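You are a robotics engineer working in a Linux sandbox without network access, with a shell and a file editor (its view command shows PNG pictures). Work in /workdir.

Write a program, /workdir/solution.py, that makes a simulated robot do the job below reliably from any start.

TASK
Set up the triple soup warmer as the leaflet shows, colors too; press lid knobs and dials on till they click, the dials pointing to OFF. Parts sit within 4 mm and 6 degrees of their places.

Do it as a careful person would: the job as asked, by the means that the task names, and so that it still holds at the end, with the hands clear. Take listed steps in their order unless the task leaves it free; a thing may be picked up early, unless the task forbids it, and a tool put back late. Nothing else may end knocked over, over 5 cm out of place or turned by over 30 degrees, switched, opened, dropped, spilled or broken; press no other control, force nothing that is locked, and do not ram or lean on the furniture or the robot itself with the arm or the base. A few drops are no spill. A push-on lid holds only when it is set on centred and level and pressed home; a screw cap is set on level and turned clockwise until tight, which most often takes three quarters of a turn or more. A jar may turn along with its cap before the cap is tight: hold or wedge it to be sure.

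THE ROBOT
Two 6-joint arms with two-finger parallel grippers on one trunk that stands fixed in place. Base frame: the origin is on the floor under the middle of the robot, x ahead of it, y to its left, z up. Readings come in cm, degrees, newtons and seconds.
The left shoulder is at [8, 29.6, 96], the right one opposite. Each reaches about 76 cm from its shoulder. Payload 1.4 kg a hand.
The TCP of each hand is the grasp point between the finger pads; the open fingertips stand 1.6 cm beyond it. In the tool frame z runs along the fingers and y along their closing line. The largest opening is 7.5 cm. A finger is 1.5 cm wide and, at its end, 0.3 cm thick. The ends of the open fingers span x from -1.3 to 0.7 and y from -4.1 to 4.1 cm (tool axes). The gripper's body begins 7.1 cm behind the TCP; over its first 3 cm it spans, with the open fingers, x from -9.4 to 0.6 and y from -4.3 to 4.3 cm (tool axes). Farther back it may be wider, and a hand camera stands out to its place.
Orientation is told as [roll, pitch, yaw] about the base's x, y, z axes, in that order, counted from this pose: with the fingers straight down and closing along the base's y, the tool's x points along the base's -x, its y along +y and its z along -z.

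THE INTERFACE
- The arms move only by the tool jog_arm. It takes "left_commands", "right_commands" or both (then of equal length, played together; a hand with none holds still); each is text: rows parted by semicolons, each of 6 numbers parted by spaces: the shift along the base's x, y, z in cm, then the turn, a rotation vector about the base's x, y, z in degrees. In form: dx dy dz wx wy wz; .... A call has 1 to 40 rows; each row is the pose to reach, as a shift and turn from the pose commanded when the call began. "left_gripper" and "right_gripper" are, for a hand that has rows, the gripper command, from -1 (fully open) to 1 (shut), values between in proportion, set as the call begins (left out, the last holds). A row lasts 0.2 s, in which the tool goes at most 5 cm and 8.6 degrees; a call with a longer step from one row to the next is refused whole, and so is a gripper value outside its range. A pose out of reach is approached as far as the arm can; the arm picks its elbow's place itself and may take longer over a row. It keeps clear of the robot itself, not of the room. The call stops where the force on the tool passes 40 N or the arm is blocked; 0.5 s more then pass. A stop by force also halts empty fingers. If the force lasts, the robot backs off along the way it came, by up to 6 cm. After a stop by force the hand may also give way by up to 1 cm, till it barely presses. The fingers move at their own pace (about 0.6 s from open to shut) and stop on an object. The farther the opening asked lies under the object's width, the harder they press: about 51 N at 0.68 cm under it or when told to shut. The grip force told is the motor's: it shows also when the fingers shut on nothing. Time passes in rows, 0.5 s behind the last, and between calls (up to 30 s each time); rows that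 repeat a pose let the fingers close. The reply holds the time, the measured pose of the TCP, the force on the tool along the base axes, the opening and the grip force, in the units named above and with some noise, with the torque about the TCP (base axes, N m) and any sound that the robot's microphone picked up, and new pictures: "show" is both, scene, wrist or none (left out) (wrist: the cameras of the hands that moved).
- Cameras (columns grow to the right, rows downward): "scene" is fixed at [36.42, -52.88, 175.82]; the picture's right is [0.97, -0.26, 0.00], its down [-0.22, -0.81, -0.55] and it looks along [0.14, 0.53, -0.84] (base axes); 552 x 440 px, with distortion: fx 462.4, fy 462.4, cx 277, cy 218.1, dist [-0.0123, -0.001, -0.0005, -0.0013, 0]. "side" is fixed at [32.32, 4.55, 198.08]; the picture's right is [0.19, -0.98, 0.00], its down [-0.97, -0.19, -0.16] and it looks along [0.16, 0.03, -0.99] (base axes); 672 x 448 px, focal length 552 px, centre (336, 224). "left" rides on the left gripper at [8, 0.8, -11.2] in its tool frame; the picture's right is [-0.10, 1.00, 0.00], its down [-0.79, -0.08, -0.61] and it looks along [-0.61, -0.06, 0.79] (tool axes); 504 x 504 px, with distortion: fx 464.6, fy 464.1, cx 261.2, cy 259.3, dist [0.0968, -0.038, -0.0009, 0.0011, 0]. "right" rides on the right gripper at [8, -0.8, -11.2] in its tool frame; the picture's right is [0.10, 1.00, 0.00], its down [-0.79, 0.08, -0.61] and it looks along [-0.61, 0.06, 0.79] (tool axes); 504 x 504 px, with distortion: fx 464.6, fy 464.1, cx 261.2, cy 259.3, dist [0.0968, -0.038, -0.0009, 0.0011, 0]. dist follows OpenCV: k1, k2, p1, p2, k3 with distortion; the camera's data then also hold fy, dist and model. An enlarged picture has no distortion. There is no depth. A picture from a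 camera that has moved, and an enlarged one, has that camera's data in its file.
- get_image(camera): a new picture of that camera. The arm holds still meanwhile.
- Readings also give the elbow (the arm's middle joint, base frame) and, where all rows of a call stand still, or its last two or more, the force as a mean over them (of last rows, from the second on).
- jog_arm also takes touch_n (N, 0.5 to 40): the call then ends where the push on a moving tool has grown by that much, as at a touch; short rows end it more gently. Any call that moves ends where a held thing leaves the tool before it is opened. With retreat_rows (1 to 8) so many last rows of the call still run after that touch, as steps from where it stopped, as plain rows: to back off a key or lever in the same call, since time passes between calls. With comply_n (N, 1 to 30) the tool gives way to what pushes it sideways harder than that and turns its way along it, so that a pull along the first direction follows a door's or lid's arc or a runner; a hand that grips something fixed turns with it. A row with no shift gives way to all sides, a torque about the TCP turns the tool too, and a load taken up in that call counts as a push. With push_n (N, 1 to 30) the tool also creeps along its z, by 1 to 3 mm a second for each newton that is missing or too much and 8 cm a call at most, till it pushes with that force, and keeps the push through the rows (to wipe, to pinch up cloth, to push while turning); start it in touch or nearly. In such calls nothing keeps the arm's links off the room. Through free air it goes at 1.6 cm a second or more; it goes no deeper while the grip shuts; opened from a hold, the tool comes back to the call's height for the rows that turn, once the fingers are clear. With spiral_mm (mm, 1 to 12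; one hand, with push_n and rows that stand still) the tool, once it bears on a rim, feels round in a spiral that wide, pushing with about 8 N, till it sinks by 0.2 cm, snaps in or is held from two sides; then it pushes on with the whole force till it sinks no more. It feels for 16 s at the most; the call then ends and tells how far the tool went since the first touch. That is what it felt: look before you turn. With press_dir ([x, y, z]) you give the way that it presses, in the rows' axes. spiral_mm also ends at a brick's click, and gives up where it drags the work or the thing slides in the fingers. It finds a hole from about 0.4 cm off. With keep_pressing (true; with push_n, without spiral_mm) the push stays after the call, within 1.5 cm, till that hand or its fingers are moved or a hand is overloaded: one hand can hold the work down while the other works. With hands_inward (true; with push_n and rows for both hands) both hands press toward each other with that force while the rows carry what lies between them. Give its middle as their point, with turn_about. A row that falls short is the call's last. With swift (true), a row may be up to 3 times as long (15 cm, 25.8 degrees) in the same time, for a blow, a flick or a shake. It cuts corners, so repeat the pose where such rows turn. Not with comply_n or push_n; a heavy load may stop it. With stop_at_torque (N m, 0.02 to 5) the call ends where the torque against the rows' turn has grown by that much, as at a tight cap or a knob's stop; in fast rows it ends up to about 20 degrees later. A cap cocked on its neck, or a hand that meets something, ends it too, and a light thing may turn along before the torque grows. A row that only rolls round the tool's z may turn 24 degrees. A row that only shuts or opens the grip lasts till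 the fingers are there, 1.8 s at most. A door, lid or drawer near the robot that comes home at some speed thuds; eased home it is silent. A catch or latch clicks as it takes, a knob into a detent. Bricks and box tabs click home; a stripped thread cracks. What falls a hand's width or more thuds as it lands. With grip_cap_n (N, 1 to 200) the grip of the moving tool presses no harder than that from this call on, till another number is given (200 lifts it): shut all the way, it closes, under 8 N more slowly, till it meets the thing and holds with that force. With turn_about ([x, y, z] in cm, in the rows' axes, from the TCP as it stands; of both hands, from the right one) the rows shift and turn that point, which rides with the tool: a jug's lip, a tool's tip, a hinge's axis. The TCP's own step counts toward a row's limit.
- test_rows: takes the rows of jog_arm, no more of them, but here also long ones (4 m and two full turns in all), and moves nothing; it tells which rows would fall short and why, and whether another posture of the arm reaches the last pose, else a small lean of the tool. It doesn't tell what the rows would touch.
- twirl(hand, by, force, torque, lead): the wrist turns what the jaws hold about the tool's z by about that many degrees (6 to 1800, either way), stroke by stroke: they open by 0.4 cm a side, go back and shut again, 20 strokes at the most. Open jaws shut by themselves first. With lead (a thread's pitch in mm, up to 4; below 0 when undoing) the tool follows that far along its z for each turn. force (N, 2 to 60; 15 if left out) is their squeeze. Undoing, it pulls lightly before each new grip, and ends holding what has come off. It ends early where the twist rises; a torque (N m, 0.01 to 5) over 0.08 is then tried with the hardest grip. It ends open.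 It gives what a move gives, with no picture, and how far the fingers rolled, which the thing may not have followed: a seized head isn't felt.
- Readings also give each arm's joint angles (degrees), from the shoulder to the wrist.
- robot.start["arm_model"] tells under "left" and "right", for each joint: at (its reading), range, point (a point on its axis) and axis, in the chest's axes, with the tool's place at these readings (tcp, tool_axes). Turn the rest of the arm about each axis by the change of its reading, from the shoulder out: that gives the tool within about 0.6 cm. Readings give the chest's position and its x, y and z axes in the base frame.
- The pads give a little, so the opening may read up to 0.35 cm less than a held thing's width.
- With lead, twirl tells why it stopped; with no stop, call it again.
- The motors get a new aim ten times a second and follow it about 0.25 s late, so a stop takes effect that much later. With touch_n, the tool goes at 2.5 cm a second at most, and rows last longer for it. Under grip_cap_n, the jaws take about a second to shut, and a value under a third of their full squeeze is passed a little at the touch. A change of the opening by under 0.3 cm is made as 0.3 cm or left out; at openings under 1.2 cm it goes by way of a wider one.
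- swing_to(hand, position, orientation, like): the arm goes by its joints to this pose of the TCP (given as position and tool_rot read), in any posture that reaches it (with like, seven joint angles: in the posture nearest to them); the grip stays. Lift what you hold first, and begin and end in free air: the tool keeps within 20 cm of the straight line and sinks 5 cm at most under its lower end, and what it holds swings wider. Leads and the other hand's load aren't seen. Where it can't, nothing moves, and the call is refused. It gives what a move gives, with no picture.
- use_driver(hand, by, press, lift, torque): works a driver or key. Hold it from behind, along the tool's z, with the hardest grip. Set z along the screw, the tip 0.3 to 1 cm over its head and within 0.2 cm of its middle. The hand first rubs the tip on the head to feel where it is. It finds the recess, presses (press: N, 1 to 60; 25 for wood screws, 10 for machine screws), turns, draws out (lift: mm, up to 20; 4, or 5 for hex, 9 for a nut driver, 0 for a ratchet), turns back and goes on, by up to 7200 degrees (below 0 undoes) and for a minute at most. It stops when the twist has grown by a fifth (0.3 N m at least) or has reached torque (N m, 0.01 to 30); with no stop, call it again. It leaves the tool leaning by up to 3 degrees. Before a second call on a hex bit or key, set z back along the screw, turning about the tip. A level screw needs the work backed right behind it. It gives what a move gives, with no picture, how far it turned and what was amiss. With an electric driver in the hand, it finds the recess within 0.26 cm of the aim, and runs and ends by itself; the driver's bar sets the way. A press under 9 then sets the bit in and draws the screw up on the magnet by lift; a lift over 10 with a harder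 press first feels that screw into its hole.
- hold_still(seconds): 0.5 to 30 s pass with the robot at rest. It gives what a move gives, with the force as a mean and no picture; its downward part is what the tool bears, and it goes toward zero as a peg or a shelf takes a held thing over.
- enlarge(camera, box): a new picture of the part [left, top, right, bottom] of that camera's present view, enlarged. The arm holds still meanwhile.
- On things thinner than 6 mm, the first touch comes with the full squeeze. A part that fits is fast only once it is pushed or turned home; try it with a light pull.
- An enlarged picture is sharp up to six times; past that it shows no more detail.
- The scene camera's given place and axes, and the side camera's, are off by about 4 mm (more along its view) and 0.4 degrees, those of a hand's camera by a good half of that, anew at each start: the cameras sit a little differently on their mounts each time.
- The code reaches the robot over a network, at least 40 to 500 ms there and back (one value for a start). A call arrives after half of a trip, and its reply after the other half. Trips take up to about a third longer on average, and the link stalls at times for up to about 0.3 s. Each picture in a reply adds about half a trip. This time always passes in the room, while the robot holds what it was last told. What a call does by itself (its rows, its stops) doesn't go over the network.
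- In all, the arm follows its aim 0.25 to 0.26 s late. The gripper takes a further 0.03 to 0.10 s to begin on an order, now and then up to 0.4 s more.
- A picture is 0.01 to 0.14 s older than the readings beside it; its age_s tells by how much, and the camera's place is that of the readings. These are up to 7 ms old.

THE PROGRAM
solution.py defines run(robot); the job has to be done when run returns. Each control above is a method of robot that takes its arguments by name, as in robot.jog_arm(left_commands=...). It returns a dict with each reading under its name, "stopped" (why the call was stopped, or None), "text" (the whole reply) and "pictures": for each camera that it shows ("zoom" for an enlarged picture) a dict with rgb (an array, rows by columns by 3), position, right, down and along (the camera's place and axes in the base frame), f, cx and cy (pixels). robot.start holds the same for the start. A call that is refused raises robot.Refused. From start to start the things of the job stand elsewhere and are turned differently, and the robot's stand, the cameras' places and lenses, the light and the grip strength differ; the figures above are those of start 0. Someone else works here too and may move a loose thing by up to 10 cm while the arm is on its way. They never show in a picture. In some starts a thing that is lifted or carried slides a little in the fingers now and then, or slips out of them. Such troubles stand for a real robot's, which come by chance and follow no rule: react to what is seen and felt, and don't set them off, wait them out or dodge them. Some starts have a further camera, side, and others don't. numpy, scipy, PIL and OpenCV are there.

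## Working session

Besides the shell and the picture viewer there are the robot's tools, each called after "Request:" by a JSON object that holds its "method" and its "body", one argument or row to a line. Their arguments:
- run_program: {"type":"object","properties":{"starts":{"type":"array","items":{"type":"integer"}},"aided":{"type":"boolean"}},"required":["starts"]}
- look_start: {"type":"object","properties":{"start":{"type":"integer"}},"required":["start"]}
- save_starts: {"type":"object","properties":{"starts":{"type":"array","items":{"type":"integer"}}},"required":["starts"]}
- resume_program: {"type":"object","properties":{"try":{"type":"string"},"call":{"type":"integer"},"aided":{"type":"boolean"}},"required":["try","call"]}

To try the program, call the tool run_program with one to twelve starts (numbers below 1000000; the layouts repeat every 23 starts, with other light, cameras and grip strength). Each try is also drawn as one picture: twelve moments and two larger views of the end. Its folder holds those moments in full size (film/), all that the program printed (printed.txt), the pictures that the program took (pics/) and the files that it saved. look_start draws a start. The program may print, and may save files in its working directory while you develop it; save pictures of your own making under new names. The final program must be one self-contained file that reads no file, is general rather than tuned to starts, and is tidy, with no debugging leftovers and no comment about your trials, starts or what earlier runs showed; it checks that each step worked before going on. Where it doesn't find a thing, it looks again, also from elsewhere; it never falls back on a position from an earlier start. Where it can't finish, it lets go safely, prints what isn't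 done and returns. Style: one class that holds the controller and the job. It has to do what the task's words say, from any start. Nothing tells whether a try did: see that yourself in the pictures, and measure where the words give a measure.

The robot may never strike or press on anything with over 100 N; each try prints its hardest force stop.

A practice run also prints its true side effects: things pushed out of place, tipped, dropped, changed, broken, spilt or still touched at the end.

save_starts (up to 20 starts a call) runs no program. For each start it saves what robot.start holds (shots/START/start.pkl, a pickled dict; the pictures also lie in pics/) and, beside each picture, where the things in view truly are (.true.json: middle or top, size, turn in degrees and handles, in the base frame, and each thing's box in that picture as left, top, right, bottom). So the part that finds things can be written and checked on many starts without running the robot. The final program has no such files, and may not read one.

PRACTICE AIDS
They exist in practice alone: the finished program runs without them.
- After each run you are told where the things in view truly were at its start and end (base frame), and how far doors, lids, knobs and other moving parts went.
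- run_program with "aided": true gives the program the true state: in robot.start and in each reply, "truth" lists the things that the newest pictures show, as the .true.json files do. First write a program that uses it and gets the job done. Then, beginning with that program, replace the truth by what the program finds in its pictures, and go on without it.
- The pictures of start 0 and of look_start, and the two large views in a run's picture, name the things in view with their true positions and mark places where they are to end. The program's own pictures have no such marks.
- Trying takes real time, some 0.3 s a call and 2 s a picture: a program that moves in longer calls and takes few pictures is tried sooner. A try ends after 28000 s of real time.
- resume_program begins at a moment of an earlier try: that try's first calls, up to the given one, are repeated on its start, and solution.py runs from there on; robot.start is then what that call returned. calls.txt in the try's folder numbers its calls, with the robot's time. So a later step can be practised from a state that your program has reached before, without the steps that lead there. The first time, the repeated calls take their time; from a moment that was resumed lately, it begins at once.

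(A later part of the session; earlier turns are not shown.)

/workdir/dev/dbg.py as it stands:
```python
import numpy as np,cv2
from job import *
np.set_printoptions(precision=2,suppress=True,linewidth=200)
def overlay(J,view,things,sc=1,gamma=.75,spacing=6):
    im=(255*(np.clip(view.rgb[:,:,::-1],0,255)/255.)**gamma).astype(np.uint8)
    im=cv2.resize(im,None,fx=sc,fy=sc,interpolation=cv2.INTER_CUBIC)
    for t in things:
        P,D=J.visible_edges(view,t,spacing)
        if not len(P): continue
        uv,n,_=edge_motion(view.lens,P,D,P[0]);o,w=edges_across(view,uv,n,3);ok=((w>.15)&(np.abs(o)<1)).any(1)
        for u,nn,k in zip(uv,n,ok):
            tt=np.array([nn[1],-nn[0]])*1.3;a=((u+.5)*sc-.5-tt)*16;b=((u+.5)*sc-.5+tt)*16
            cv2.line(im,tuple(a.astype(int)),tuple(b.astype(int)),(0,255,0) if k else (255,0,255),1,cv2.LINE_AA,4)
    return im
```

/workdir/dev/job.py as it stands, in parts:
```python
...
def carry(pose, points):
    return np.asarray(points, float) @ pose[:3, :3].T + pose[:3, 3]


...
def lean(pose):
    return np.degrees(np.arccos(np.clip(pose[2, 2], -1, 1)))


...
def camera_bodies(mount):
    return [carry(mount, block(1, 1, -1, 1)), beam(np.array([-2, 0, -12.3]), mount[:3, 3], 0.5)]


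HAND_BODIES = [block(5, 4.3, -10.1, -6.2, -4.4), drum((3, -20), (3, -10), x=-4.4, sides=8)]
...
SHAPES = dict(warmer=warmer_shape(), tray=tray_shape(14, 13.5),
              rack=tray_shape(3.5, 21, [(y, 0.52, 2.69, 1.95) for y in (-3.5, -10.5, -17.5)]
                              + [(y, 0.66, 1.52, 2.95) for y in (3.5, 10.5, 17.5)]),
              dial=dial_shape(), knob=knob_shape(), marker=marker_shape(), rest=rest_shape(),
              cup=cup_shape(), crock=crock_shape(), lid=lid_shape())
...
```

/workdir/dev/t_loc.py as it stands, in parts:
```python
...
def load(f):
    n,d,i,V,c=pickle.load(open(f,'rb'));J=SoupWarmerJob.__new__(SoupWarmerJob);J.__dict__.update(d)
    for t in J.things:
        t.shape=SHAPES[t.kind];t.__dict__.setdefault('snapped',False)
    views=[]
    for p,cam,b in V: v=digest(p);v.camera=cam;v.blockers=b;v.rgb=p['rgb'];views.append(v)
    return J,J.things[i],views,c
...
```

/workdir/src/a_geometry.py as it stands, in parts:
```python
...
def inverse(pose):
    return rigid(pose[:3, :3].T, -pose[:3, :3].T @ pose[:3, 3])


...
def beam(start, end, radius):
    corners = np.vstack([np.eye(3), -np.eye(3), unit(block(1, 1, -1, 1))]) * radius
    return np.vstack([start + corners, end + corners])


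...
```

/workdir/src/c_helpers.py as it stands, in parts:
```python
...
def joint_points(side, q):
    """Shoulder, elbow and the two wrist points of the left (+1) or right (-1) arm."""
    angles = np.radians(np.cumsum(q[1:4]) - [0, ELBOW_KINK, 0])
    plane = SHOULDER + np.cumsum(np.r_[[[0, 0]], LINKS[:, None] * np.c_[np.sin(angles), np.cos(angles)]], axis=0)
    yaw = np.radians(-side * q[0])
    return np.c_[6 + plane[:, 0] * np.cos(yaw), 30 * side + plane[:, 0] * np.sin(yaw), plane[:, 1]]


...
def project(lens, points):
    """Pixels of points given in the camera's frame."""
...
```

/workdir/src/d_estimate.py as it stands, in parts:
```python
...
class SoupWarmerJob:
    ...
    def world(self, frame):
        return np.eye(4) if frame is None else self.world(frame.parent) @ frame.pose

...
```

```bash
cd /workdir; cat > dev/t_loc2.py <<'E'
import sys,pickle,glob,os;sys.path.insert(0,'/workdir/dev')
from job import *
def strong(f,g=1.0,bins=False):
    hit=np.minimum(g*f['hit'],1)*~f['explained'];ch=min(.5,g*f['other'].mean())
    return (hit.mean()-ch*(~f['explained']).mean())/(1-ch)
for f in sorted(glob.glob('v/loc/'+sys.argv[1])):
    kind,out=pickle.load(open(f,'rb'));print(f[6:],kind);R=[]
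    for o in out:
        F=[x for x in o['feats'] if x]
        if not F: continue
        w=np.minimum([x['n'] for x in F],100)
        old=w@[x['q'] for x in F]/(w.sum()+25);new=w@[max(strong(x,1.4)-.25,-.1) for x in F]/100
        R.append((new,old,o,F))
    R.sort(key=lambda r:-r[0]);seen=[]
    for new,old,o,F in R:
        mid=carry(o['pose'],SHAPES[kind].cloud.mean(0))
        if any(np.linalg.norm(mid-m)<.5 and o['pose'][:3,2]@z>.98 for m,z in seen): continue
        seen.append((mid,o['pose'][:3,2]))
        if len(seen)>int(sys.argv[2]): break
        print('   %.2f %.2f s%d r%d [%.1f %.1f %.1f] lean %3.0f '%(new,old,o['stage'],o['rank'],*mid,lean(o['pose'])),' '.join('%s%d:%.0f/%.0f'%(x['cam'][:2],x['n'],100*x['q'],100*strong(x,1.4)) for x in F))
E
sleep 420; python3 dev/t_loc2.py '*' 3
```

```text
026_start50_loc_118.pkl lid
   -0.30 0.18 s1 r3 [54.6 8.4 80.6] lean 140  sc150:4/1 si157:3/2 le265:45/25 ri205:24/11
   -0.33 0.14 s0 r2 [69.1 -8.8 77.2] lean  14  sc102:19/16 si341:8/7 le42:44/13 ri309:5/2
   -0.36 0.09 s1 r2 [66.8 -3.3 84.0] lean 147  sc263:24/19 si190:9/3 le190:-0/-6 ri188:7/4
026_start50_loc_140.pkl lid
   1.22 0.72 s0 r0 [65.9 2.4 83.6] lean   7  sc282:74/46 si381:75/58 le248:71/50 ri280:87/68
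   0.40 0.47 s1 r3 [65.9 2.2 83.7] lean 171  sc161:55/32 si241:67/45 le148:55/39 ri165:22/23
   -0.29 0.12 s1 r0 [63.8 0.8 84.6] lean 155  sc132:3/-1 si177:15/6 le121:30/26 ri227:2/-2
026_start50_loc_195.pkl lid
   1.37 0.86 s1 r2 [62.1 -15.4 75.7] lean 180  sc104:94/88 si230:100/99
   1.15 0.81 s0 r0 [62.2 -15.6 75.6] lean   0  sc216:85/69 si367:97/96
   0.64 0.53 s1 r1 [61.8 -15.4 76.7] lean 150  sc111:19/6 si185:100/99
026_start50_loc_207.pkl lid
   1.74 0.80 s1 r4 [59.1 -22.2 75.7] lean 179  sc139:86/83 si238:100/98 le92:75/72
   1.69 0.84 s0 r0 [59.1 -22.4 75.6] lean   0  sc251:86/73 si372:99/97 le170:87/74
   0.54 0.41 s1 r0 [58.9 -22.1 76.4] lean 151  sc113:14/12 si181:100/97 le81:13/10
026_start50_loc_78.pkl crock
   1.97 0.81 s0 r0 [65.3 4.5 80.2] lean   0  sc257:89/75 si338:69/66 le273:91/75 ri262:97/81
   0.61 0.41 s1 r2 [65.8 4.1 84.5] lean 180  sc219:47/44 si302:27/23 le216:54/48 ri227:49/46
   0.59 0.41 s1 r0 [65.2 4.4 84.5] lean 180  sc218:47/44 si301:28/22 le226:52/47 ri226:49/47
028_start75_loc_33.pkl dial
   0.38 0.56 s1 r0 [45.1 -13.5 75.5] lean 169  sc45:84/83 si38:60/57
   0.37 0.54 s2 r2 [44.9 -13.4 75.6] lean 167  sc40:73/73 si42:67/68
   0.34 0.44 s0 r0 [45.1 -13.3 76.0] lean  17  sc63:61/62 si56:45/44
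028_start75_loc_56.pkl dial
   0.58 0.65 s2 r6 [44.9 -13.7 75.7] lean   1  sc55:82/81 si54:76/75
   0.37 0.54 s2 r0 [44.8 -13.6 75.6] lean 167  sc41:74/72 si42:66/66
   0.34 0.50 s2 r1 [44.9 -13.7 75.6] lean 170  sc46:77/76 si38:51/51
028_start76_loc_160.pkl marker
   1.65 0.82 s2 r5 [46.6 9.8 75.6] lean  69  sc87:89/65 si102:85/60 le96:93/81 ri88:81/73
   1.64 0.81 s2 r6 [46.5 9.9 75.6] lean 111  sc87:89/65 si96:85/62 le92:95/82 ri89:79/71
   0.49 0.43 s0 r2 [52.5 18.8 76.6] lean  13  sc66:59/58 si63:68/58 le94:32/25 ri69:34/35
028_start76_loc_184.pkl marker
   1.51 0.81 s2 r7 [46.5 9.8 75.6] lean 111  sc87:86/60 si95:83/60 le88:95/79 ri85:82/72
   1.50 0.80 s2 r3 [46.6 9.9 75.6] lean  69  sc85:86/58 si101:84/59 le90:91/77 ri85:83/73
   0.23 0.32 s0 r2 [51.7 18.9 76.5] lean   2  sc69:44/44 si69:43/39 le93:33/32 ri73:17/17
028_start76_loc_96.pkl marker
   1.36 0.81 s2 r1 [46.6 9.8 75.6] lean 111  sc87:88/62 si97:87/62 le80:92/71 ri70:81/70
   1.29 0.79 s2 r3 [46.5 10.0 75.6] lean  69  sc84:87/59 si99:86/61 le79:90/69 ri71:74/67
   0.37 0.49 s1 r5 [54.6 0.0 77.3] lean  92  sc61:56/56 si44:76/76 le20:58/18 ri68:39/21
028_start77_loc_113.pkl dial
   0.32 0.49 s2 r6 [47.8 -11.6 75.6] lean   3  sc35:39/39 si46:84/83
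   0.23 0.41 s2 r0 [47.7 -11.7 75.5] lean 164  sc39:45/46 si38:65/65
   0.21 0.38 s1 r2 [43.9 -22.0 76.2] lean  81  sc45:60/54 si60:37/39
028_start77_loc_144.pkl rest
   0.01 0.23 s2 r4 [50.0 26.0 78.1] lean 166  sc166:40/39 si144:27/22 ri271:7/-2
   0.00 0.22 s0 r1 [49.6 26.8 79.0] lean  13  sc194:8/7 si209:49/45 ri303:13/-1
   -0.05 0.14 s2 r7 [51.0 30.1 78.4] lean 165  sc168:1/-7 si165:44/40 ri277:-1/-8
028_start77_loc_146.pkl rest
   -0.05 0.20 s2 r2 [50.1 26.0 78.1] lean 166  sc171:39/38 si144:31/27 ri266:6/-3 le180:10/6
   -0.13 0.21 s2 r3 [51.5 25.9 78.3] lean  16  sc206:48/42 si179:21/6 ri310:9/2 le233:13/6
   -0.14 0.19 s0 r2 [50.4 27.1 78.4] lean   4  sc192:14/9 si191:50/41 ri287:2/-2 le261:15/6
028_start77_loc_150.pkl rest
   0.03 0.25 s2 r4 [50.1 30.4 77.0] lean  16  sc175:45/40 si184:27/23 ri243:8/-5
   0.02 0.21 s0 r1 [49.9 27.8 78.4] lean  13  sc187:10/9 si196:53/47 ri291:5/-5
   -0.04 0.17 s2 r3 [49.7 33.1 78.5] lean  17  sc209:43/41 si184:3/1 ri273:9/-6
028_start77_loc_152.pkl rest
   -0.06 0.18 s0 r1 [49.9 28.0 78.2] lean  14  sc195:8/5 si189:53/49 ri288:5/-7 le245:11/-3
   -0.17 0.18 s2 r6 [49.6 27.6 80.0] lean 162  sc150:39/38 si173:17/14 ri294:6/-3 le212:14/9
   -0.20 0.20 s2 r4 [50.2 27.7 77.5] lean  16  sc201:27/21 si184:38/27 ri276:-2/-7 le212:20/17
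028_start77_loc_157.pkl rest
   -0.09 0.19 s0 r0 [85.7 29.4 78.5] lean   0  sc169:11/7 si208:28/27 le186:21/26 ri20:23/5
   -0.12 0.16 s2 r3 [85.9 29.0 77.9] lean 167  sc144:33/33 si234:1/1 le172:16/9
   -0.24 0.13 s2 r2 [82.5 28.3 77.9] lean  36  sc180:35/31 si187:4/2 le159:11/9 ri109:6/3
028_start77_loc_159.pkl rest
   -0.19 0.17 s2 r0 [81.8 27.8 77.0] lean 145  sc159:21/19 si169:11/10 le143:36/31 ri83:4/2
   -0.21 0.13 s2 r7 [81.2 28.3 77.7] lean  36  sc190:37/34 si180:2/1 le165:13/12 ri149:5/2
   -0.22 0.17 s2 r1 [69.4 30.2 83.7] lean 123  sc200:8/-2 si243:12/1 le181:41/33 ri248:10/3
028_start77_loc_47.pkl dial
   0.32 0.45 s2 r4 [47.9 -11.5 75.7] lean  11  sc47:20/21 si57:85/85
   0.20 0.46 s1 r5 [59.5 -5.3 75.4] lean  91  si40:75/74
   0.18 0.36 s1 r0 [47.6 -11.5 75.5] lean 167  sc37:20/20 si44:70/70
028_start77_loc_89.pkl dial
   0.34 0.46 s0 r0 [47.8 -11.5 75.6] lean   1  sc51:28/27 si56:84/83
   0.18 0.36 s2 r1 [47.8 -11.7 75.5] lean 166  sc38:41/41 si39:55/55
   0.16 0.34 s1 r3 [59.6 -5.3 75.4] lean  91  si43:71/70 ri46:19/18
028_start78_loc_100.pkl cup
   0.25 0.29 s2 r2 [82.2 36.6 77.4] lean  70  sc139:35/34 si143:10/8 le112:17/16 ri98:61/61
   0.22 0.26 s2 r1 [82.0 38.4 77.2] lean  82  sc123:2/0 si134:47/46 le103:48/43 ri78:11/9
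   0.02 0.20 s1 r2 [74.0 37.1 82.3] lean  91  sc112:-1/-3 si130:13/12 le131:62/57 ri110:12/6
028_start78_loc_123.pkl cup
   0.18 0.28 s2 r5 [83.2 39.2 79.4] lean 158  sc116:33/32 si116:8/3 ri105:49/47
   0.18 0.30 s1 r1 [83.4 37.3 76.3] lean  91  sc113:30/27 si126:42/41 ri75:25/26
   0.12 0.26 s2 r4 [84.4 41.1 78.3] lean  42  sc144:33/32 si143:4/1 ri104:49/41
028_start78_loc_129.pkl cup
   0.21 0.29 s2 r2 [84.0 40.7 77.7] lean 149  sc125:36/34 si124:38/36 ri80:38/37 le85:12/11
   0.03 0.24 s1 r1 [84.2 37.7 75.3] lean  92  sc112:32/27 si122:43/43 ri69:-2/1 le116:21/14
   0.02 0.23 s1 r3 [85.3 39.2 76.6] lean  83  sc131:8/7 si139:52/52 ri106:25/20 le127:14/12
028_start78_loc_138.pkl cup
   0.12 0.23 s2 r5 [86.2 34.1 77.2] lean  66  sc128:39/36 si139:7/6 le132:7/4 ri68:55/55
   0.05 0.25 s2 r2 [85.5 33.1 77.5] lean  67  sc131:32/32 si138:37/36 le127:12/7 ri65:25/21
   0.03 0.19 s2 r6 [86.0 33.8 77.8] lean  62  sc143:33/32 si147:3/0 le129:3/-1 ri73:52/47
028_start78_loc_144.pkl cup
   0.44 0.37 s2 r2 [83.9 39.7 79.0] lean 150  sc128:39/38 si117:28/27 le88:44/37 ri80:49/48
   0.24 0.32 s1 r2 [83.8 38.6 74.7] lean  93  sc106:30/28 si121:33/31 le103:55/45 ri52:5/5
   0.24 0.32 s1 r0 [83.2 37.3 76.0] lean  93  sc107:33/30 si121:38/33 le107:50/43 ri63:5/3
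028_start78_loc_169.pkl cup
   0.21 0.27 s1 r2 [85.8 33.9 76.9] lean  85  sc113:40/38 si126:56/53 le169:6/4 ri100:11/10
   0.18 0.31 s2 r5 [88.3 20.1 78.7] lean 152  sc124:42/39 si123:45/45 le118:19/18 ri164:25/16
   0.08 0.20 s2 r0 [87.5 19.7 79.2] lean 124  sc132:23/21 si117:59/57 le154:5/3 ri158:-1/-2
028_start78_loc_98.pkl cup
   0.28 0.25 s2 r1 [82.2 36.5 77.4] lean  70  sc139:38/37 si143:6/5 le135:1/1 ri100:62/61
   -0.08 0.22 s2 r0 [82.2 37.5 76.9] lean 105  sc102:32/30 si119:33/29 le122:10/6 ri76:15/6
   -0.12 0.17 s2 r7 [82.2 38.2 77.4] lean  67  sc120:8/6 si139:44/42 le132:12/9 ri88:7/4
028_start79_loc_57.pkl crock
   -0.04 0.17 s0 r2 [63.9 28.8 85.0] lean  21  sc336:61/51 si380:8/6 le335:3/2 ri342:2/-0
   -0.14 0.13 s0 r0 [63.0 28.9 85.3] lean  22  sc342:51/41 si381:1/-2 le341:2/1 ri348:-0/-1
   -0.15 0.14 s1 r3 [64.9 32.0 85.2] lean  66  sc371:51/40 si358:1/-1 le338:2/2 ri357:7/3
028_start80_loc_97.pkl lid
   0.99 0.63 s1 r1 [65.2 -14.2 77.6] lean 150  sc138:75/54 si160:83/62 le178:42/34 ri131:66/49
   0.93 0.62 s1 r2 [64.8 -14.9 77.6] lean 150  sc136:80/58 si161:83/63 le195:40/28 ri140:60/44
   -0.06 0.23 s1 r5 [64.5 -12.9 79.4] lean 150  sc145:66/49 si162:7/3 le243:6/2 ri178:17/7
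028_start81_loc_179.pkl knob
   0.51 0.71 s2 r1 [51.0 -8.9 75.6] lean   1  sc40:95/93 si37:94/89
   0.33 0.56 s2 r6 [50.9 -8.5 75.4] lean  14  sc33:71/70 si37:79/74
   0.22 0.41 s1 r4 [50.7 -8.2 77.2] lean  83  sc51:58/58 si47:45/35
028_start82_loc_111.pkl lid
   1.12 0.78 s1 r3 [45.3 -26.8 75.8] lean 179  sc101:88/78 si196:88/85
   1.05 0.78 s0 r0 [45.3 -27.3 75.7] lean   0  sc206:86/73 si331:89/81
   1.05 0.77 s0 r1 [44.6 -27.0 75.7] lean   0  sc189:86/74 si331:89/81
028_start82_loc_209.pkl knob
   0.22 0.40 s2 r0 [56.0 -4.8 75.9] lean  80  si31:65/70 ri64:43/37
   0.10 0.29 s2 r4 [56.4 -5.3 75.3] lean  30  sc23:55/53 si45:30/26 ri49:30/31
   0.08 0.29 s0 r0 [56.0 -5.2 75.3] lean   7  sc22:71/72 si35:17/15 ri57:33/27
028_start83_loc_120.pkl marker
   1.89 0.84 s0 r0 [49.5 5.9 75.9] lean   0  sc77:88/83 si70:92/90 le74:93/91 ri82:89/86
   1.85 0.82 s2 r2 [49.8 5.9 75.9] lean 180  sc78:85/80 si70:91/87 le74:89/88 ri83:91/88
   0.33 0.38 s2 r4 [57.6 0.3 79.6] lean 165  sc76:73/75 si51:-9/-21 le65:42/30 ri92:41/22
028_start83_loc_31.pkl dial
   0.52 0.60 s2 r4 [46.1 -13.8 75.6] lean   1  sc55:80/76 si54:69/69
   0.37 0.54 s2 r6 [45.8 -13.8 75.6] lean 169  sc44:68/68 si38:73/73
   0.22 0.41 s1 r5 [42.9 -2.6 75.0] lean  84  sc37:56/56 si35:55/54
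```

```bash
cd /workdir; pkill -f t_loc.py; cat > /tmp/arm.py <<'E'
import sys;sys.path.insert(0,'/workdir/dev')
from t_loc import *
out=[]
for f in ('028_start77/loc_47','028_start77/loc_150','028_start75/loc_33'):
    J,part,views,c=load('runs/'+f+'.pkl')
    for v in views[:2]:
        im=v.rgb[...,::-1].copy();E=inverse(J.world(v.camera))
        for a in J.arms:
            P=joint_points(a.side,a.q)
            for r,col in((4.2,(0,255,0)),(5.5,(0,255,255))):
                for p,q in zip(P,P[1:]):
                    cv2.polylines(im,[cv2.convexHull(project(v.lens,carry(E,beam(p,q,r))).astype(np.int32))],True,col,1)
            for b in HAND_BODIES+camera_bodies(a.mount): cv2.polylines(im,[cv2.convexHull(project(v.lens,carry(E@J.world(a.hand),b)).astype(np.int32))],True,(255,0,255),1)
        out.append(cv2.resize(im,(600,450)))
cv2.imwrite('v/s.png',np.vstack([np.hstack(out[:3]),np.hstack(out[3:6])]))
E
python3 /tmp/arm.py
```

```text
(no output)
```

View /workdir/v/s.png

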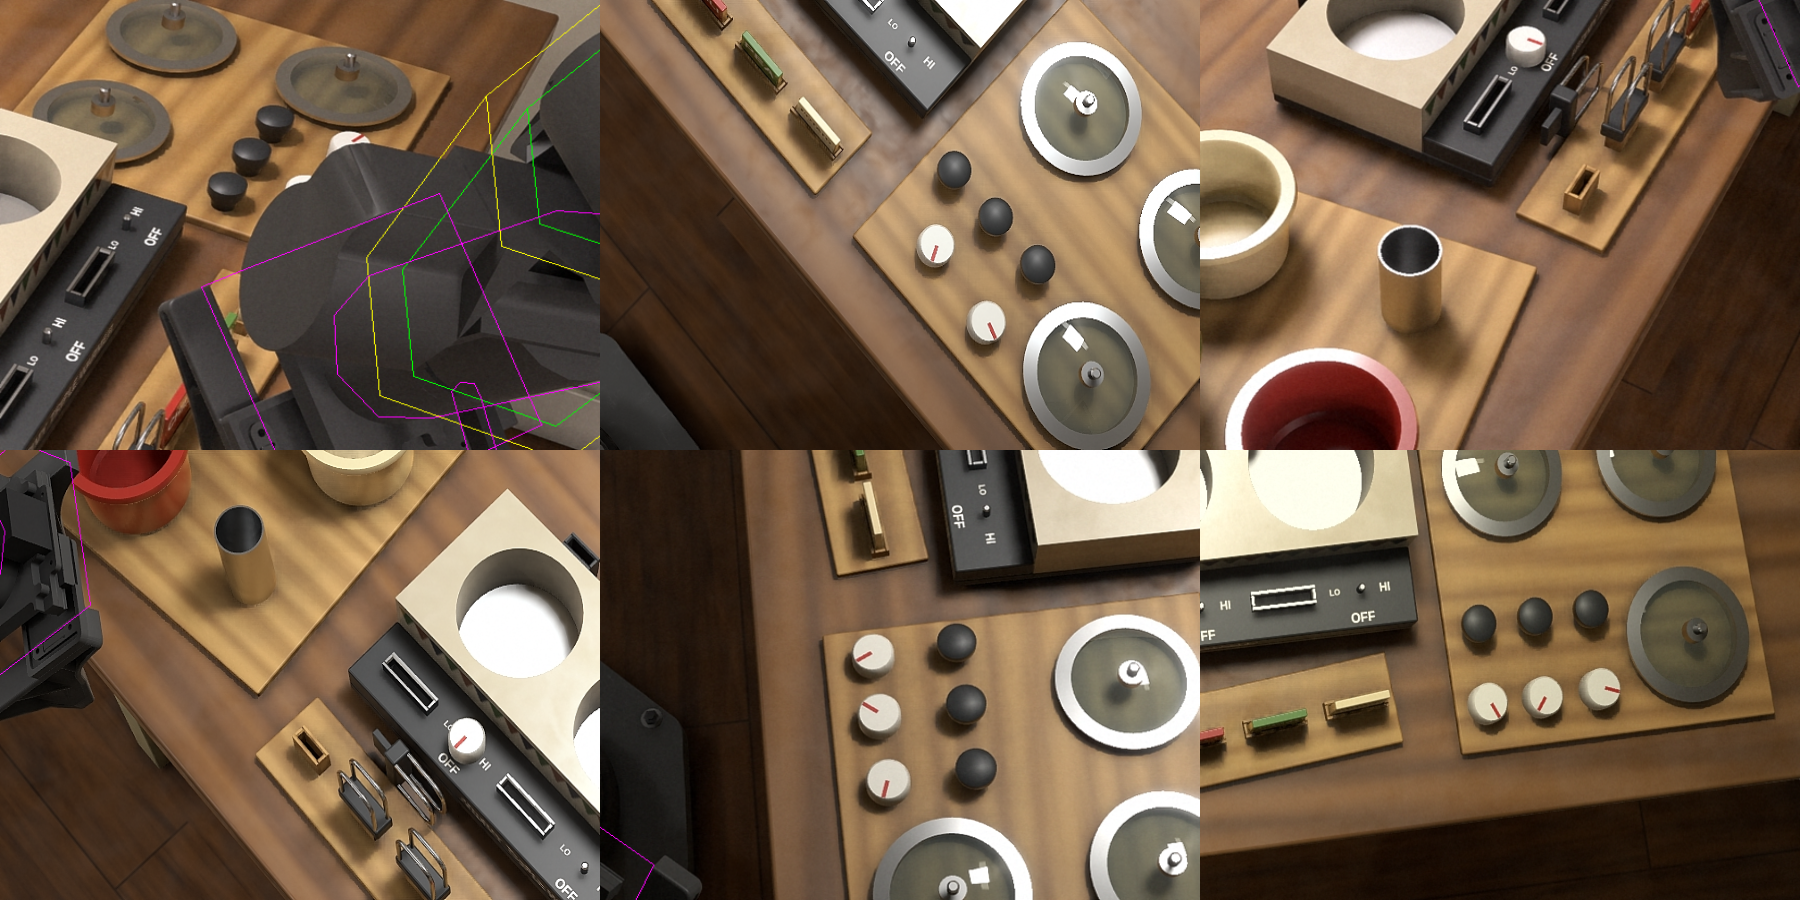

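```bash
cd /workdir; wc -l src/*.py; cat dev/devrun.py; cat dev/ed.py; cat dev/build.py; cat dev/mk.sh
```

```text
  252 src/a_geometry.py
  184 src/b_kit.py
  259 src/c_helpers.py
  318 src/d_estimate.py
  188 src/e_motion.py
  579 src/f_job.py
 1780 total
"""Dev wrapper: logs, overlays, checkpoints."""
import sys,os,pickle,time,json,traceback,glob
sys.path.insert(0,'/workdir/dev')
import job
import cv2;cv2.setNumThreads(1)
from dbg import *
class Rob:
    def __init__(s,r,n=0): s.r=r;s.start=r.start;s.n=n;s.Refused=r.Refused;s.t=r.start.get('t',0);s.real=0
    def __getattr__(s,k):
        def f(**kw):
            if s.t>Rob.limit: raise SystemError('too long')
            t0=time.time();s.n+=1;rep=getattr(s.r,k)(**kw);s.real+=time.time()-t0;s.t=rep.get('t',s.t);s.last=rep
            for l in rep['text'].split('\n'):
                if not l.startswith(('left','right','t:','chest','stops so')) and k in('jog_arm','swing_to') and l.strip(): print('    TEXT',s.n,l[:200])
            return rep
        return f
def ps(T): return '[%.2f %.2f %.2f | %.1f %.1f %.1f]'%(*T[:3,3],*turn_vector(T[:3,:3]))
class Dev(SoupWarmerJob):
    stop=None;shove=None;keep=False;only=None;drops={};dropping=False
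    def open_seats(s,kind): return super().open_seats(kind) if not Dev.only or kind in Dev.only else []
    def review(s):
        s.log('REVIEW');return super().review()
    def travel(s,arm,pose,gap=None):
        p=arm.load
        s.dropping=bool(p and not any(hasattr(t,'fell') for t in s.things if t.kind==p.kind) and not hasattr(p,'dropped') and s.luck.random()<Dev.drops.get(p.kind,0))
        if p: p.dropped=True
        return super().travel(arm,pose,gap)
    def confirm(s,part):
        r=super().confirm(part);s.log('CONFIRM',r,ps(s.world(part)),'lean %.0f'%lean(s.world(part)));return r
    def dump(s,name,*more):
        s.flush();r=s.robot;s.robot=None;s.known_costs={};pickle.dump((r.n,s.__dict__,*more),open('%s_%d.pkl'%(name,r.n),'wb'));s.robot=r
    def __init__(s,robot): os.makedirs('o',exist_ok=True);s.moves=[];s.cur=None;s.luck=np.random.default_rng(int(os.getcwd().split('start')[-1].split('_')[0]));super().__init__(Rob(robot))
    def log(s,*a): print('%d t%.0f'%(s.robot.n,s.robot.t),*a,flush=True)
    def take_view(s,camera,around=None,size=11):
        s.flush();v=super().take_view(camera,around,size);v.pic=s.robot.last['pictures'][camera.name if around is None else 'zoom'];v.rgb=v.pic['rgb'];v.n=s.robot.n;v.notes=[];s.cur=v;return v
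    def flush(s):
        v=s.cur;s.cur=None
        if v is None: return
        v.blockers=s.blockers(v.camera);a=[a for a in s.arms if a.camera is v.camera]
        cv2.imwrite('o/%03d.jpg'%v.n,overlay(s,v,s.present()+(a[0].fingers if a else []),1.5),[1,88])
        if 'warmer' in s.boards:
            W=s.boards['warmer'];arm=a[0] if a else next((x for x in s.arms if x.load),s.arms[0])
            pickle.dump(dict(n=v.n,cam=v.camera.name,pic={k:x for k,x in v.pic.items() if k!='rgb'},eye=s.relative(v.camera,W),hand=s.relative(arm.hand,W),gap=arm.gap,q=1,held=arm.load and arm.load.kind,
                things=[(t.name,t.kind,s.relative(t,W)) for t in s.present()]),open('o/%03d.pkl'%v.n,'wb'))
    def note(s,view,thing,fit):
        if fit: view.notes.append('%s%.0f'%(thing.kind[:2],fit.quality*100)+('' if fit.good else '!'))
        return super().note(view,thing,fit)
    def study(s,view,focus=()):
        r=super().study(view,focus);x=''
        if focus:
            f=focus[-1];o=focus[0] if len(focus)>1 else f.parent
            x='| %s %s sd%s'%(f.name,ps(s.relative(f,o)),s.doubt(f,o)[:3].round(2))+(' inhand '+ps(f.pose) if any(a.load is f for a in s.arms) else '')
        s.log('  see',view.camera.name,' '.join(view.notes),x);return r
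    def send(s,arm,aims,*a,**o):
        s.flush();q0,a0=arm.q,arm.aim
        if s.dropping:
            s.dropping=False;k=int(s.luck.uniform(.15,.9)*(len(aims)-3))+1;super().send(arm,aims[:k]);s.log('DROPPING',arm.load.name,k,len(aims),ps(s.world(arm.load)))
            super().send(arm,aims[k:k+3],**{arm.name+'_gripper':float(1-min(7.5,HANDLING[arm.load.kind].opening+1)/3.75)})
            p=arm.load;p.fell=True;s.hang(p,None);arm.load,p.lost=None,True;raise RuntimeError('dropped on purpose')
        try: return super().send(arm,aims,*a,**o)
        finally: s.moves.append(dict(n=s.robot.n,side=arm.side,q0=q0,a0=a0,aims=np.array(aims),q=arm.q,sag=s.holding_lead(arm,arm.q),load=arm.load and arm.load.kind,F=arm.force,who=sys._getframe(2).f_code.co_name))
    def steer(s,arm,pose,point,tol,tries=4):
        n=s.robot.n;e=lambda:between(s.world(arm.hand)@at(*point),pose@at(*point));e0=e();r=super().steer(arm,pose,point,tol,tries);s.log('  steer',s.robot.n-n,e0,'->',e());return r
    def push(s,arm,pose,forces):
        r=super().push(arm,pose,forces);s.log('  push',np.array(forces[0]),len(forces),'F',arm.force,'off',s.offset(arm,pose) if arm.load else between(pose,s.world(arm.hand)));return r
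    def lower(s,arm,pose):
        s.log('  lower from',s.offset(arm,pose));r=super().lower(arm,pose);s.log('  lower',r,'off',between(pose@arm.load.pose,s.world(arm.load)),'F',arm.force);return r
    def set_grip(s,arm,gap): super().set_grip(arm,gap);s.log('  grip',gap,'->',arm.gap)
    def pick(s,part,m):
        G=steadied(s.world(part))@m.grasp;P=levelled(s.world(m.target[0])@m.target[1])@m.grasp
        az=lambda T:np.degrees(np.arctan2(-T[0,1],T[1,1]))
        s.log('PICK',part.name,ps(s.world(part)),m.arm.name,'cost %.1f tilt %.0f az %.0f->%.0f drop %.1f'%(m.cost,np.degrees(np.arccos(-G[2,2])),az(G),az(P),m.drop),'to',P[:3,3],'final' if m.final else 'RELAY','lean %.0f->%.0f'%(lean(s.world(part)),lean(m.target[1])))
        return super().pick(part,m)
    def locate(s,part,views,centre):
        s.dump('loc',[t is part for t in s.things].index(True),[(v.pic,v.camera,v.blockers) for v in views],centre);r=super().locate(part,views,centre);s.log('LOCATE',part.name,r,centre,len(views),ps(s.world(part)));return r
    def attempt(s,*a):
        r=super().attempt(*a)
        if not r: s.log('MISHAP in',a[0].__name__)
        return r
    def sits_in(s,part,seat):
        r=super().sits_in(part,seat);s.log('SEATED' if r else 'NOT SEATED',part.name,ps(inverse(seat.pose)@s.relative(part,s.place_in(seat)[0])));return r
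    def find_board(s,view,group,beside):
        super().find_board(view,group,beside);s.log('board',group[0].name,not group[0].lost,ps(group[0].pose),' '.join(view.notes));view.notes=[]
    def advance(s,parts,seats):
        s.dump('ck');r=s.robot
        s.log('CHECKPOINT',parts[0].kind,'real %.0f cpu %.0f'%(r.real,time.process_time()),time.strftime('%H:%M:%S'))
        if Dev.stop==parts[0].kind: raise SystemError('stop')
        if Dev.shove==parts[0].kind: Dev.shove=None;W=s.boards['warmer'];W.pose=W.pose@at(*s.luck.uniform(-1,1,2)*(2,7),0,s.luck.uniform(-6,6));s.log('SHOVED',ps(W.pose))
        return super().advance(parts,seats)
def mixed(robot,*cfgs):
    main(robot,**cfgs[int(os.getcwd().split('start')[-1].split('_')[0])%len(cfgs)])
def main(robot,resume=None,stop=None,only=None,drops={},limit=1750,shove=None):
    Dev.shove=shove;Dev.stop=stop;Dev.only=only;Dev.drops=drops;Rob.limit=limit;out=sys.stdout;sys.stdout=open('log.txt','w')
    if resume:
        n,d=pickle.load(open(glob.glob('/workdir/runs/'+resume)[0],'rb'));J=Dev.__new__(Dev);J.__dict__.update(d);J.robot=Rob(robot,n);os.makedirs('o',exist_ok=True);J.survey=lambda:None
        J.survey=None;del J.survey;Dev.survey=lambda s:None
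        for t in J.things: t.shape=SHAPES[t.kind]
    else: J=Dev(robot);Dev.survey=SoupWarmerJob.survey
    try: J.run()
    except Exception: traceback.print_exc(file=sys.stdout)
    J.flush();pickle.dump(J.moves,open('moves.pkl','wb'))
    J.log('END real %.0f cpu %.0f'%(J.robot.real,time.process_time()),'joint offsets',[a.flange.learnt for a in J.arms])
    if 'warmer' in J.boards:
        W=J.boards['warmer'];print('warmer',ps(W.pose))
        for s in J.seats:
            if s.part: e=J.relative(s.part,W);n=np.array(LEAFLET[s.kind][COLOURS.index(s.colour)][:2])+(0,s.bay*(s.kind in STACKED_ON));print('FINAL',s.kind,s.colour,'%.2f'%np.linalg.norm(e[:2,3]-n),e[:2,3]-n,'z %.2f lean %.1f yaw %.1f'%(e[2,3],lean(e),heading(e)))
    sys.stdout.flush();sys.stdout=out;print([l.strip()[:80] for l in open('log.txt') if l[:3] in('The','Not','Tra','the','I c','no ')][-6:])
def sub(f,a,b):
    f='/workdir/'+f;s=open(f).read(); assert s.count(a)==1,(f,a,s.count(a)); open(f,'w').write(s.replace(a,b))
def cut(f,a,b,new):
    """replace from start marker a up to (not including) marker b (None: end)"""
    f='/workdir/'+f;s=open(f).read(); assert s.count(a)==1,(f,a,s.count(a));i=s.index(a);j=len(s) if b is None else s.index(b,i+1);open(f,'w').write(s[:i]+new+s[j:])
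A,K,H,D,M,F=('src/'+n for n in('a_geometry.py','b_kit.py','c_helpers.py','d_estimate.py','e_motion.py','f_job.py'))
import glob
def build():
    s=''.join(open(f).read() for f in sorted(glob.glob('/workdir/src/*.py')))
    open('/workdir/dev/job.py','w').write(s);return s
if __name__=='__main__': build()
#!/bin/bash
# usage: mk.sh "resume='009*/ck_20.pkl',stop='marker'"
cd /workdir && python3 dev/build.py && cat > solution.py <<F
import sys
sys.path.insert(0,'/workdir/dev')
import devrun
def run(robot): devrun.main(robot,$1)
F
python3 -c "import sys;sys.path.insert(0,'dev');import devrun"
```

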